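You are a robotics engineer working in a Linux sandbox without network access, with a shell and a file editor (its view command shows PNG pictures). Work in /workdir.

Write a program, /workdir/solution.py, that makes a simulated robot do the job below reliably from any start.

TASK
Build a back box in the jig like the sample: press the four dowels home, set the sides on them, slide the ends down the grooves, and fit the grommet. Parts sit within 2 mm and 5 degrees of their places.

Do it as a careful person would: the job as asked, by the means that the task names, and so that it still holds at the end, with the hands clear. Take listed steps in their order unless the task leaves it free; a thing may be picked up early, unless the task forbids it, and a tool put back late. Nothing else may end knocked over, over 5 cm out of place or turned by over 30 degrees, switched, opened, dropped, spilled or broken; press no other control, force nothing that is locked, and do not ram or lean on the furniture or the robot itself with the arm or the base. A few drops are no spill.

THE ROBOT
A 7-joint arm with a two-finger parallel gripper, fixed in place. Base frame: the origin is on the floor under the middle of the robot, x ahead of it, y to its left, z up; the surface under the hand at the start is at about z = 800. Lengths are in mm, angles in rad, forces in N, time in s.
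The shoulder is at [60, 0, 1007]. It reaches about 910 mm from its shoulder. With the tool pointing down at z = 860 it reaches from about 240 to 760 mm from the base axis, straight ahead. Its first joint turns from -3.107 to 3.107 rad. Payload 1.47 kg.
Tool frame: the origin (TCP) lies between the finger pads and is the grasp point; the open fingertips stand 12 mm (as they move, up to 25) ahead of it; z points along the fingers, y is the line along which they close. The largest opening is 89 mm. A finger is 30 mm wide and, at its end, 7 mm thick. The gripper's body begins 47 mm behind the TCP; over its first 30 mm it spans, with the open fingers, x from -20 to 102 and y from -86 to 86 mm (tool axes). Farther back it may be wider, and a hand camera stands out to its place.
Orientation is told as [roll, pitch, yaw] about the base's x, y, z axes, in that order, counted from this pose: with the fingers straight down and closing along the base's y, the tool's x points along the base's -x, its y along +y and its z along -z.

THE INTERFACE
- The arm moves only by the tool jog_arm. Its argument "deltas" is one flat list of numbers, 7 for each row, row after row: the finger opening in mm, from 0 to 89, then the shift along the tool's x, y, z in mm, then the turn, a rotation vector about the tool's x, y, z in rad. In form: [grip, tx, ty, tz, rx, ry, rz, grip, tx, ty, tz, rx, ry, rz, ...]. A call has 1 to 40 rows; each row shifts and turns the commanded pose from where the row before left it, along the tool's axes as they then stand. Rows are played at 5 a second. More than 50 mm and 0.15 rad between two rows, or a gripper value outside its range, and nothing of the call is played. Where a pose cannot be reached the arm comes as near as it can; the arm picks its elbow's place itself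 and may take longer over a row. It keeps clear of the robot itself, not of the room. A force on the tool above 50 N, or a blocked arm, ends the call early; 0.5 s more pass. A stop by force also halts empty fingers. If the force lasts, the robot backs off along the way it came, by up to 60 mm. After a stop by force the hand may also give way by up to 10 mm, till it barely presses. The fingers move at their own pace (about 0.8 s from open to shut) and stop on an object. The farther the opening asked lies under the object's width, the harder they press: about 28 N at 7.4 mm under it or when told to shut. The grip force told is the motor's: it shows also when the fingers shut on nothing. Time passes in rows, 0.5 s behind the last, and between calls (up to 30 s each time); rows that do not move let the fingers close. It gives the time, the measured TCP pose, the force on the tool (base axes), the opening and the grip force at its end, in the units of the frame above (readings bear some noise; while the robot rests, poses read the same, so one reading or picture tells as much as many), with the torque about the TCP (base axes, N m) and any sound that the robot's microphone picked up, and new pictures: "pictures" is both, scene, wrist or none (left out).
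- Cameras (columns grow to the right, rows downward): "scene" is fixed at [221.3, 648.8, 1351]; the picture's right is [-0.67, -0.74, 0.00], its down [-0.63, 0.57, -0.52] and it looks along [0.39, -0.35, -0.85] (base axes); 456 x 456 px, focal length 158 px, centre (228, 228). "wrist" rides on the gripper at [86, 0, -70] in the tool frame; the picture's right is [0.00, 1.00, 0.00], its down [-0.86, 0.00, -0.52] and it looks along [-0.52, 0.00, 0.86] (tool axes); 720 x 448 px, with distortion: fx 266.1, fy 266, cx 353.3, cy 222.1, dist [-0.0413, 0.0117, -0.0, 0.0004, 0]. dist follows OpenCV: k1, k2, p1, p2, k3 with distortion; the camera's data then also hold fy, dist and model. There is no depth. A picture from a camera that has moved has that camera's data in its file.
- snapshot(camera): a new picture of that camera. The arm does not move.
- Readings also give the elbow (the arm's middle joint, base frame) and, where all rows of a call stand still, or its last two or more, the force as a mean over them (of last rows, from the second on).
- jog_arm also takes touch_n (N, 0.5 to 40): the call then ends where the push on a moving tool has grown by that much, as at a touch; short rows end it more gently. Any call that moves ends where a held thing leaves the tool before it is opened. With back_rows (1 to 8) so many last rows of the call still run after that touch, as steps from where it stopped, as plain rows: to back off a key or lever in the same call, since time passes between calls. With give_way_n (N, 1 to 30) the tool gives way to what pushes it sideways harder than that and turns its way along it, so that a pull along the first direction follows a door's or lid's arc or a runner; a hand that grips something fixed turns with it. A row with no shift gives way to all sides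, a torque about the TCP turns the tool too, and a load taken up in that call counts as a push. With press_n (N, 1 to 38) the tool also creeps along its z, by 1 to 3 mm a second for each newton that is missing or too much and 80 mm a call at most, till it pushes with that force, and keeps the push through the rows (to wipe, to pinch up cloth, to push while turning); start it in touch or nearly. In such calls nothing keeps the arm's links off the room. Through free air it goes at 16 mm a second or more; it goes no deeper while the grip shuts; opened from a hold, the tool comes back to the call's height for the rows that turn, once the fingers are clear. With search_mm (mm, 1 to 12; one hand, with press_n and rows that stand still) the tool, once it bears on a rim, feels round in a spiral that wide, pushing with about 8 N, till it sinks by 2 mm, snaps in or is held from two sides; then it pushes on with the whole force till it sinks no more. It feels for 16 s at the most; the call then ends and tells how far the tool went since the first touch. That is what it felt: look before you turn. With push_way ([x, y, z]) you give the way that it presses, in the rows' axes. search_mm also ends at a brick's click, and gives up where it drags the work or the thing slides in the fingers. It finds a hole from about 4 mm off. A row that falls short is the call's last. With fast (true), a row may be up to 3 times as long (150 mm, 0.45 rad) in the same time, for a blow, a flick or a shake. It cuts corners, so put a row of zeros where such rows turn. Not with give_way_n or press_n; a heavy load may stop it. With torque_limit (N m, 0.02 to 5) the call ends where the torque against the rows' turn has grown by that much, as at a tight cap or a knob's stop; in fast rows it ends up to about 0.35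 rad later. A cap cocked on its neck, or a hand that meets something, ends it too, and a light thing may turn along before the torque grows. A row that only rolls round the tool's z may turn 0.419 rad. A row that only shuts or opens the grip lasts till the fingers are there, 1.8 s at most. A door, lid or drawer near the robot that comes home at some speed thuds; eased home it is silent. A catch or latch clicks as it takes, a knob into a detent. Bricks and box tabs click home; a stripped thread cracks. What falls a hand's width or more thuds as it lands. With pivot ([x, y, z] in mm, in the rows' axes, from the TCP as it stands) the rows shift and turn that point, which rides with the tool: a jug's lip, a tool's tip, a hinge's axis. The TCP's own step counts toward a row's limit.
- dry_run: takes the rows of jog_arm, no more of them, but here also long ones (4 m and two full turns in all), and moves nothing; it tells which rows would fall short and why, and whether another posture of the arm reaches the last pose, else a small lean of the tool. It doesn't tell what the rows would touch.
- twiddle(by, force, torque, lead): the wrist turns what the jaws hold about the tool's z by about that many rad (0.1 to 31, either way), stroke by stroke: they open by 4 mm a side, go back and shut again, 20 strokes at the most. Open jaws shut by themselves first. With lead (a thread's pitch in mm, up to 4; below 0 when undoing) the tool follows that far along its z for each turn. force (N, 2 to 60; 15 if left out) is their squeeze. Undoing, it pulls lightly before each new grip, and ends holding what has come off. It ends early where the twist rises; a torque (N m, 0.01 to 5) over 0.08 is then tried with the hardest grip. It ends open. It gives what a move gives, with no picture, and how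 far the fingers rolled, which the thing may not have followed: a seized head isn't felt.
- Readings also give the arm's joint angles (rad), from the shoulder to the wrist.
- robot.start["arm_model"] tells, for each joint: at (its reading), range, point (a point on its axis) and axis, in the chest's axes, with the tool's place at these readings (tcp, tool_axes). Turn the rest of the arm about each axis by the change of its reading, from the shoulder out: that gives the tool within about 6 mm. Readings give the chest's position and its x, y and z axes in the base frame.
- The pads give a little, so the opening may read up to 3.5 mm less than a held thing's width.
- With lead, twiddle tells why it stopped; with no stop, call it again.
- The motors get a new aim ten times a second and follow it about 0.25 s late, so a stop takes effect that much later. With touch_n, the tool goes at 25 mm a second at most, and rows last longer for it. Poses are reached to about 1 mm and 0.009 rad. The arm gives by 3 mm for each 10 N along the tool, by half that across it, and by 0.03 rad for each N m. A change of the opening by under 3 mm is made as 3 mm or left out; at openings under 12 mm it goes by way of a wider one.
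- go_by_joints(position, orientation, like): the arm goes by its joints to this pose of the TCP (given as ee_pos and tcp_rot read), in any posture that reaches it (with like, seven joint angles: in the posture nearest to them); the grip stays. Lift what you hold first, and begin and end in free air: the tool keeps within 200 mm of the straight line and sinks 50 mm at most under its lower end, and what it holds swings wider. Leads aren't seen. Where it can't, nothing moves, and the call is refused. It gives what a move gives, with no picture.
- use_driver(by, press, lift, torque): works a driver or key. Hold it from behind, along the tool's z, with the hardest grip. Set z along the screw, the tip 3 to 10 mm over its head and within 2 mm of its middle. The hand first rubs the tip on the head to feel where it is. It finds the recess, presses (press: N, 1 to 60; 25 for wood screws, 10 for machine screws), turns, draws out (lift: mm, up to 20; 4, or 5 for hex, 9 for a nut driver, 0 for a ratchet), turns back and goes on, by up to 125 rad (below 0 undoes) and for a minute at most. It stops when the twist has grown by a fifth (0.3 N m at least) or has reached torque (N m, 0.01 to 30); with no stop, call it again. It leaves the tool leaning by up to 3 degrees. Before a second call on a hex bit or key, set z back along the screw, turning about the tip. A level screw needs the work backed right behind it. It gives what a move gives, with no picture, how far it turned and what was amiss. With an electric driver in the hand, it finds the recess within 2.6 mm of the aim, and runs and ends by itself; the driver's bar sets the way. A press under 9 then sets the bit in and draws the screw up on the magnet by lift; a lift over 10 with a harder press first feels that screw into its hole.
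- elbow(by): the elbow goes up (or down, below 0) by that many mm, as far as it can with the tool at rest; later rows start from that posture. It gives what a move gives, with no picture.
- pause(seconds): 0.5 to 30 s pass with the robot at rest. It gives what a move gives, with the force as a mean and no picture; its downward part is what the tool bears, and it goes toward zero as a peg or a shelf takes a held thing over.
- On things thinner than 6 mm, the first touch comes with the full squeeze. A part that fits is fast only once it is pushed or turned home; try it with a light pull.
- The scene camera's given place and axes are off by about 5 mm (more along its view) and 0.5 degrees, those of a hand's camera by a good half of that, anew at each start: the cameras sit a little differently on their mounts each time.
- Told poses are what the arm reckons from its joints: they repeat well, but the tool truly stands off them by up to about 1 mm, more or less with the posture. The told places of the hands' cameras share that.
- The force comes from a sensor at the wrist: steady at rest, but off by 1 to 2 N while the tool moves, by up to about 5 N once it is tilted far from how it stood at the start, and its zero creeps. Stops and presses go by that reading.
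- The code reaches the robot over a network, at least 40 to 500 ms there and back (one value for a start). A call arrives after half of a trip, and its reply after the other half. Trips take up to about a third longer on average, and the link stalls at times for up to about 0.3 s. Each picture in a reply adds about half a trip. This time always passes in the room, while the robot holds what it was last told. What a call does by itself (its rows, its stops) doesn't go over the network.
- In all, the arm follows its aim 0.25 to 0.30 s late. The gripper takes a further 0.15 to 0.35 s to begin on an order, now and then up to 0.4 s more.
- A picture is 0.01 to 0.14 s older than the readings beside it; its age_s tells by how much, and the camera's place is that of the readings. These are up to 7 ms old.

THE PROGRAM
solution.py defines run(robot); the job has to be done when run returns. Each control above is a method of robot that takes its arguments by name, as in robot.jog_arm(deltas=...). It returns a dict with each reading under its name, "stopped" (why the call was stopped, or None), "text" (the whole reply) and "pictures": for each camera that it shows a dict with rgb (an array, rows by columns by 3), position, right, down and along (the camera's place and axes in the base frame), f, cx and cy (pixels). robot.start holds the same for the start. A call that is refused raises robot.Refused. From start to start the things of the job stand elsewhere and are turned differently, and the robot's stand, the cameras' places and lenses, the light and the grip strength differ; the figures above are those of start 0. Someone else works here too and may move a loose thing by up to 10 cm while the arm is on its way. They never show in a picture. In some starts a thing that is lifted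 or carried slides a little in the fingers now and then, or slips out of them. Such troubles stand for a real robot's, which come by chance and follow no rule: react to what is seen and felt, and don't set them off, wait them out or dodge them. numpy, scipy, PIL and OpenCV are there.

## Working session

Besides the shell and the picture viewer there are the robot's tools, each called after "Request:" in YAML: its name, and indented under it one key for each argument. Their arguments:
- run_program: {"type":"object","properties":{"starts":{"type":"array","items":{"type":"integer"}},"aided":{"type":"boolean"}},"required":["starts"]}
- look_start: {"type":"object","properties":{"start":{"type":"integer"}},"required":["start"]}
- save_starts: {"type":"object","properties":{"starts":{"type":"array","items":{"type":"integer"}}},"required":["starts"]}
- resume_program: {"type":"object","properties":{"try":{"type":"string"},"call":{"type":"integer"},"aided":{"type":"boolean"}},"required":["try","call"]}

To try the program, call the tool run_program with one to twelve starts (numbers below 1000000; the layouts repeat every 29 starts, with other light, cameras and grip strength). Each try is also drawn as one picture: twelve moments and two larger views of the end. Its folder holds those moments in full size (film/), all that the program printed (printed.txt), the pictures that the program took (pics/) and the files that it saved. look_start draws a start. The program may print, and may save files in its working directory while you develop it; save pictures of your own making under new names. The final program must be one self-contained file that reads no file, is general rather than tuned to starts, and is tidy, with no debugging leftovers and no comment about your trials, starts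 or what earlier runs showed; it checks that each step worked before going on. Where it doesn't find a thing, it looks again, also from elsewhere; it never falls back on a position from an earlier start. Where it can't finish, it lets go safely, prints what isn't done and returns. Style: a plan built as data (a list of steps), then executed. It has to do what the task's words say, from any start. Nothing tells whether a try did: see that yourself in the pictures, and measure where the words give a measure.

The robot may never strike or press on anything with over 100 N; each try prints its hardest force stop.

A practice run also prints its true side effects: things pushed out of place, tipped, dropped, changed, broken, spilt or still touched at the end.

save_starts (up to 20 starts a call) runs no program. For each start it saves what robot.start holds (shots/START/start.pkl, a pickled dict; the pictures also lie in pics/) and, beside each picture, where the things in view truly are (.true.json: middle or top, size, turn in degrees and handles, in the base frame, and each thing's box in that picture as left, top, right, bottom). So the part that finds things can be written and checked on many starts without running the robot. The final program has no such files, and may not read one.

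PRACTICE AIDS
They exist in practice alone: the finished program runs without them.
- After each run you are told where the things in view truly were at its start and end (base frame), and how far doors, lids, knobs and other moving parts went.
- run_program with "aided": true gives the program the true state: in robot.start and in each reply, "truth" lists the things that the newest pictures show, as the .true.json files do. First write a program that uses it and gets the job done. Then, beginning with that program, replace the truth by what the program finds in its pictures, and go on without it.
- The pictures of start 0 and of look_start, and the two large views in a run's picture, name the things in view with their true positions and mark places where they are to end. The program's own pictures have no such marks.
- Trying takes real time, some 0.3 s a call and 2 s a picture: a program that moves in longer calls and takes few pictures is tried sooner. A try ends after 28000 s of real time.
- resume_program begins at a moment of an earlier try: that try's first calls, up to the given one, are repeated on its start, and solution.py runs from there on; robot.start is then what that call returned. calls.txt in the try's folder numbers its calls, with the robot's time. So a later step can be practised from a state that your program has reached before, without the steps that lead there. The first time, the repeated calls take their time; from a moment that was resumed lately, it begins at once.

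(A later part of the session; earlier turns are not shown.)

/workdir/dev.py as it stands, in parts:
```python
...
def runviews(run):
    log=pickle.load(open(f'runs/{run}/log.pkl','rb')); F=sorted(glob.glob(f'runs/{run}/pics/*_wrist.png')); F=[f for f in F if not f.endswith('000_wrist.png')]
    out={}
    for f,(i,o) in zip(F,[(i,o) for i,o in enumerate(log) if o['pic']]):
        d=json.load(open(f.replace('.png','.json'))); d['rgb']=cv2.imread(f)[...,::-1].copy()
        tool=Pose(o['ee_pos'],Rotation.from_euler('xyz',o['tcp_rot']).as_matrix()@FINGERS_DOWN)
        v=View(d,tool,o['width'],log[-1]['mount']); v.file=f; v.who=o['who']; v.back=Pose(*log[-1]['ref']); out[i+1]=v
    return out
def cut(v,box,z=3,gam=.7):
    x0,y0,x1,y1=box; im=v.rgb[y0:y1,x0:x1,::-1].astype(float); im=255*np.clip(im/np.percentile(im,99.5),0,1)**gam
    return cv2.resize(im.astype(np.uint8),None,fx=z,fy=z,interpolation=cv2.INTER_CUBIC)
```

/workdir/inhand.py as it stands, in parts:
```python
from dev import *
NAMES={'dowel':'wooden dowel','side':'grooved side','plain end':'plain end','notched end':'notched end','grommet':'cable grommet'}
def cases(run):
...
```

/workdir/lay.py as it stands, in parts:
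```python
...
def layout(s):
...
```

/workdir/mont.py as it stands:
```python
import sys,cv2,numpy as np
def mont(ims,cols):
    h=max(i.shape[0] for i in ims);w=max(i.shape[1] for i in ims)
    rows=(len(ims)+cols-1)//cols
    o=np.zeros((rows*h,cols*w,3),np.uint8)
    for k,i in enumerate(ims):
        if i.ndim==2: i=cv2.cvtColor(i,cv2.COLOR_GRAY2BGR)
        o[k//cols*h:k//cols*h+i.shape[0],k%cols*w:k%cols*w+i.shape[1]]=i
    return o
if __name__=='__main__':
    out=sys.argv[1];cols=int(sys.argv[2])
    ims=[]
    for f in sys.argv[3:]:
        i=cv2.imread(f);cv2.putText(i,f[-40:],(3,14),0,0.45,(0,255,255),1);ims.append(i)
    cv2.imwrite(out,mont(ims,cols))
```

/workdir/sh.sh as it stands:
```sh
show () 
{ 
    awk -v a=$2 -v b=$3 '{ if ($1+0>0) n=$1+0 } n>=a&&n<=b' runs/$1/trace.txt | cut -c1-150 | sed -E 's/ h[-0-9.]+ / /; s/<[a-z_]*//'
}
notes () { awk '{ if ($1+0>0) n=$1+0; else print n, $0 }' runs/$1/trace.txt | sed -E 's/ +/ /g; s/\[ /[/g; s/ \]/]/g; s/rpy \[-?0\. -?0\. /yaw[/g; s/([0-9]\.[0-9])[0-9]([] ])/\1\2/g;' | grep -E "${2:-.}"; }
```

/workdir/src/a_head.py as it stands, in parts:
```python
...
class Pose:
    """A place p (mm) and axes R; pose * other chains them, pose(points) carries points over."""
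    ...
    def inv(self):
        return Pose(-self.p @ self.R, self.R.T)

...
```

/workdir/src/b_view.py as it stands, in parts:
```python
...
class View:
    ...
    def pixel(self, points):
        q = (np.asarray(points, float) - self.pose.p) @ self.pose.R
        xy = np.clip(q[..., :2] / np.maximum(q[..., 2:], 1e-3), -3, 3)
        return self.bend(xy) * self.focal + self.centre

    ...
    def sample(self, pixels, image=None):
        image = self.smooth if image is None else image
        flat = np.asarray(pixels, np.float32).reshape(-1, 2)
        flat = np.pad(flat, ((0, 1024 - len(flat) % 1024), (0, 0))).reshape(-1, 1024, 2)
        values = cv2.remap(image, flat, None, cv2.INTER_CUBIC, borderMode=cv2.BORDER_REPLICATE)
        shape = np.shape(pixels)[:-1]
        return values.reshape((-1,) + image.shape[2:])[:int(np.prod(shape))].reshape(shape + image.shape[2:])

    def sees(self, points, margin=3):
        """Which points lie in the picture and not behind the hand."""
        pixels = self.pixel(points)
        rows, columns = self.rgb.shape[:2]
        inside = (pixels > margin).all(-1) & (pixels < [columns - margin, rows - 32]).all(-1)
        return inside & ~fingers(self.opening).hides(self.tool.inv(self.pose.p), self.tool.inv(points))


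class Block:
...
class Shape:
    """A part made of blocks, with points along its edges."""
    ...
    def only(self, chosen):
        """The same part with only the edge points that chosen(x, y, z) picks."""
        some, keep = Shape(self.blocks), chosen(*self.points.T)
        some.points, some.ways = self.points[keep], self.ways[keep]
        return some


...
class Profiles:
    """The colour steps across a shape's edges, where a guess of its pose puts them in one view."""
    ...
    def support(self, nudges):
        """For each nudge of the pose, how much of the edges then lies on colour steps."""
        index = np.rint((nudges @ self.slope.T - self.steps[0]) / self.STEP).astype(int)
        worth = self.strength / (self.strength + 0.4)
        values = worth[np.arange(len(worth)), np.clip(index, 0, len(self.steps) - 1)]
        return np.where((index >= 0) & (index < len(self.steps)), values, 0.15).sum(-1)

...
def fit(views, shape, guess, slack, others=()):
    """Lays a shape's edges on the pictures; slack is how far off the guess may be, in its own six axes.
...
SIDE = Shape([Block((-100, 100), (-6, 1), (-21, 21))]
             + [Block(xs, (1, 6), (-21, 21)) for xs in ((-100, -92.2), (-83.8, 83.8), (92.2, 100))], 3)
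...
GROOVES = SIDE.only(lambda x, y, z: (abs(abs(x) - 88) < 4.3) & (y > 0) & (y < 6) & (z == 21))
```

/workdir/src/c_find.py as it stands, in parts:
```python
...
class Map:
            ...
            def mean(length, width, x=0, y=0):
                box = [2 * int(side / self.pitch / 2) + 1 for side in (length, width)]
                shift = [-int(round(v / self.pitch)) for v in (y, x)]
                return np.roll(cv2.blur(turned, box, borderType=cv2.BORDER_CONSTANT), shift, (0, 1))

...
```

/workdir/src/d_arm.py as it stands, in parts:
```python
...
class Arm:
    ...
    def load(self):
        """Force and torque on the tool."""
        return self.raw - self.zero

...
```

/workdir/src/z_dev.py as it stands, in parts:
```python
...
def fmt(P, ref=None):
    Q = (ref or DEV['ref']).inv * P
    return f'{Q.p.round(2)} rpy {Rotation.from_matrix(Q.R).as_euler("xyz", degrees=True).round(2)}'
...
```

```bash
cd /workdir && . ./sh.sh; show 015_start0 385 392 | grep -v match; cat > t11.py <<'E'
from dev import *
V=runviews('015_start0')
cv2.imwrite('v/a.png',mont([cut(V[c],(160,40,560,400),2) for c in (388,391)],2))
log=pickle.load(open('runs/015_start0/log.pkl','rb'))
for c in (388,391):
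    T=log[c-1]['truth']; T=T['things'] if isinstance(T,dict) else T
    print([(V[c].back.inv(t['centre']).round(),t['tilt'],t['foot_top_z']) for t in T if t['name']=='notched end'])
print(log[387]['text'])
E
python3 t11.py
```

```text
385 pick [229.7 -15.7 24.9] a[-0.2 -0.4 0.1] z[-0.1 -0.0] F[0.1 -0.1 0.1] T[0.04 0.01 -0.01] w 17.9   PIC
386 grip [229.7 -15.7 24.8] a[-0.2 -0.4 0.2] z[-0.1 0.0] F[0.1 -0.1 0.2] T[0.03 -0.00 -0.01] w 8.1   PIC
387 rise [229.3 -16.0 36.8] a[0.2 -0.1 0.2] z[-0.1 0.0] F[-0.1 -0.1 0.1] T[0.02 -0.02 -0.01] w 8.1   
388 travel [133.9 -4.8 98.8] a[0.0 0.0 0.0] z[0.0 0.0] F[0.1 -0.4 0.1] T[0.07 -0.00 -0.01] w 0.0 STOP 12: the held thing left the tool; the c
    TROUBLE stopped in row 12: the held thing left the tool; the commanded pose is now the measured one
389 grip [133.6 -4.6 98.9] a[0.3 -0.2 -0.1] z[-0.1 0.0] F[-0.0 -0.4 0.1] T[0.08 -0.02 -0.01] w 9.9   
390 rise [133.8 -4.6 124.3] a[0.1 -0.1 -0.5] z[-0.1 0.0] F[-0.1 -0.4 0.3] T[0.06 -0.02 -0.01] w 9.9   
391 travel [93.6 -41.9 131.0] a[0.1 -0.0 -0.1] z[-0.0 19.5] F[-0.6 -0.2 0.1] T[0.04 -0.07 -0.03] w 88.9   PIC
392 travel [173.6 -42.0 131.1] a[0.1 0.1 -0.2] z[-0.0 19.5] F[-0.0 -0.2 0.1] T[0.06 -0.04 -0.02] w 88.9   PIC
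    TROUBLE the notched end was not found
    STEP fit_part grommet
    grip [ 0.  0. -2.] rpy [180.   0.   0.] 0.03
[(array([168.,  -9.,  20.]), 0, [814.0, 856.0])]
[(array([168.,  -9.,  20.]), 0, [814.0, 856.0])]
time_s: 779.5
ee_pos: [503.5, 391.0, 913.8]
tcp_rot: [0.0, 0.0, -2.307]
contact_force: [0.0, -0.3, 0.0]
torque: [0.03, -0.01, 0.0]
width: 0.0
gripper_force: 22.9
joint angles: [0.609, 0.456, 0.14, 1.592, -0.068, 1.1, -0.07]
elbow: [200.0, 106.0, 1247.0]
joints allow a turn about the tool's z of: [3.316, -3.491]
chest position: [0.1, -0.1, 1007.2]
chest axes: [[1.0, 0.0, 0.0], [0.0, 1.0, 0.0], [0.0, 0.0, 1.0]]
stopped in row 12: the held thing left the tool; the commanded pose is now the measured one
```

View /workdir/v/a.png

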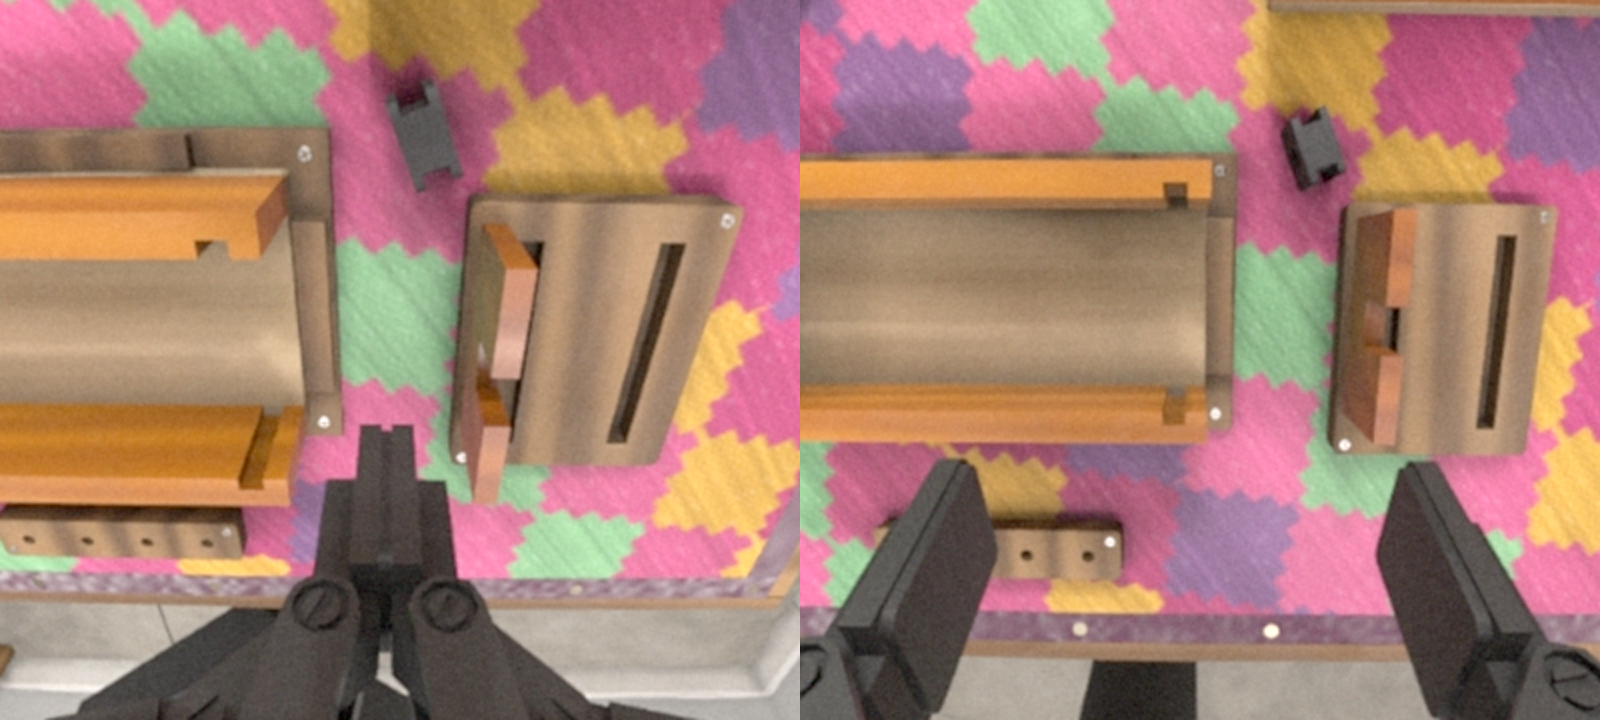

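```bash
cd /workdir && cat > t11.py <<'E'
from dev import *
from lay import layout
V=runviews('015_start0'); vs=[V[c] for c in (388,391,392,408,409,423,424,278,279)]; B=vs[0].back
def rect(l,w): return Shape([Block((-l/2,l/2),(-w/2,w/2),(-5,0))],3).only(lambda x,y,z:z==0)
for nm,c,ls,ws in (('rack',(205,-15,-3),(84,88,92),(104,108,112)),('holder',(0,-125,-4),(116,120,124,128),(26,28,30,32)),('jig',(0,0,-9),(228,232,236),(128,132,136)),('stop',(0,57,-3),(140,144),(12,14))):
    r=[(fit(vs,rect(l,w),B*Pose(c),(3,3,5,0,0,0)),l,w) for l in ls for w in ws]
    (P,s),l,w=max(r,key=lambda q:q[0][1]); print(nm,l,w,fmt(P,B),round(s,2))
G=[];S=[]
for n in range(29):
    c,a,g=layout(n); F=Pose(c,yaw=a).inv
    G+=[F(t['centre'])[:2] for t in g('cable grommet')]
    S+=[F(Pose(t['centre'],yaw=np.radians(t['yaw']))(x,0,0))[:2] for t in g('grooved side') for x in (-100,100)]
print(np.min(G,0),np.max(G,0),np.min(S,0),np.max(S,0))
print(pickle.load(open('shots/0/start.pkl','rb'))['arm_model']['range'])
E
python3 t11.py; cat runs/01[45]_*/trace.txt | grep 'match.*side' | sed -E 's/.*\] ([0-9.]+) ([0-9.]+) \[ *([0-9.]+) +([0-9.]+) *\]/\1 \2 \3 \4/' | awk '$1>0.75{a=$3>$4?$3:$4; b=$3>$4?$4:$3; printf "%.1f/%.1f ",a,b}' | tr ' ' '\n' | sort | uniq -c | awk '{printf "%s×%s ",$2,$1}'
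```

```text
rack 84 112 [201.94 -15.06  -2.46] rpy [0. 0. 0.] 0.73
holder 120 26 [   0.73 -124.02   -3.44] rpy [0. 0. 0.] 0.87
jig 232 128 [ -1.41  -1.77 -13.28] rpy [0. 0. 0.] 0.59
stop 144 12 [ 2.01 55.33 -3.69] rpy [0. 0. 0.] 0.42
[  28.54 -150.15] [322.15 155.24] [-445.76 -186.26] [109.54 117.17]
[[-3.05433, 3.05433], [-2.02458, 2.05949], [-3.05433, 3.05433], [-0.05236, 3.15905], [-3.05433, 3.05433], [-1.65806, 3.10669], [-3.05433, 3.05433]]
0.5/0.4×3 0.5/0.5×1 0.6/0.3×2 0.6/0.4×1 0.7/0.3×2 0.7/0.4×1 0.7/0.5×1 0.8/0.0×2 0.8/0.2×2 0.8/0.3×4 0.8/0.4×5 0.8/0.5×10 0.8/0.6×3 0.8/0.7×2 0.9/0.0×2 0.9/0.1×1 0.9/0.2×7 0.9/0.3×7 0.9/0.4×4 0.9/0.5×4 0.9/0.6×4 0.9/0.7×2 1.0/0.0×1 1.0/0.2×3 1.0/0.3×4 1.0/0.4×3 1.0/0.6×6 1.0/0.7×4 
```

```bash
cd /workdir && cat > t11.py <<'E'
from dev import *
def evidence(views,shape,pose,others=()):
    tot=0
    for v in views:
        p=Profiles(v,shape,pose,1.5,others)
        if len(p.points): tot+=(p.support(np.zeros((1,6)))[0]-0.3*len(p.points))
    return tot
def contrast(views,pose):
    out=[]
    for v in views:
        for s in (-1,1):
            pts=pose([(s*x,3.4,21) for x in (88,79,96.3)])
            if v.sees(pts).all():
                c=np.log(v.sample(v.pixel(pts)).clip(0)+8); out.append(min(np.linalg.norm(c[0]-c[1]),np.linalg.norm(c[0]-c[2])))
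    return np.mean(out) if out else 0
rows=[]
for run in sorted(os.listdir('runs')):
    if run[:3] not in('014','015',): continue
    log=pickle.load(open(f'runs/{run}/log.pkl','rb'))
    if len(log)<50: continue
    V=runviews(run)
    for c,v in V.items():
        o=log[c-1]; T=o['truth'] or []; T=T['things'] if isinstance(T,dict) else T
        for t in T:
            if t['name']!='grooved side' or t['centre'][2]>822: continue
            g=Pose(t['centre'],yaw=np.radians(t['yaw'])); g.p[2]=v.back.p[2]+5
            d=np.linalg.norm(v.pose.p-g.p); near=np.linalg.norm((v.tool.p-g.p)[:2])<10 and v.opening>15
            if not(near or (c<13 and np.linalg.norm((v.pose.p-g.p)[:2])<170)): continue
            P,s=fit([v],SIDE,g,(3,3,0,0,0,.02)); Q=P*Pose(yaw=np.pi)
            gs=[fit([v],GROOVES,p,(1,.5,0,0,0,0))[1] for p in (P,Q)]
            rows.append([near,d,s,gs[0]-gs[1],evidence([v],SIDE,P)-evidence([v],SIDE,Q),contrast([v],P),contrast([v],Q)])
R=np.array(rows,float)
for nm,m in (('near',R[:,0]>0),('mid',(R[:,0]==0)&(R[:,1]<290)),('far',(R[:,0]==0)&(R[:,1]>=290))):
    print(nm,m.sum()); print(np.percentile(np.c_[R[m,2:],R[m,5]-R[m,6]],[0,5,50,95,100],axis=0))
E
python3 t11.py
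```

```text
near 33
[[ 0.78  0.    5.66  0.    0.    0.  ]
 [ 0.83  0.   13.07  0.43  0.    0.4 ]
 [ 0.93  0.75 23.97  1.78  0.04  1.76]
 [ 0.99  0.92 43.21  2.39  0.07  2.34]
 [ 1.    1.   48.62  2.59  0.1   2.57]]
mid 41
[[ 0.   -0.25  0.    0.    0.   -0.05]
 [ 0.    0.    0.    0.    0.    0.  ]
 [ 0.88  0.   10.13  0.57  0.02  0.54]
 [ 0.99  0.92 23.27  2.29  0.09  2.27]
 [ 1.    1.   25.94  2.36  0.15  2.29]]
far 42
[[  0.7    0.   -11.73   0.31   0.01   0.29]
 [  0.75   0.    -7.34   0.7    0.01   0.65]
 [  0.91   0.54  10.05   1.35   0.03   1.32]
 [  0.98   0.91  45.43   2.28   0.07   2.25]
 [  0.99   1.    46.16   2.74   0.09   2.72]]
```

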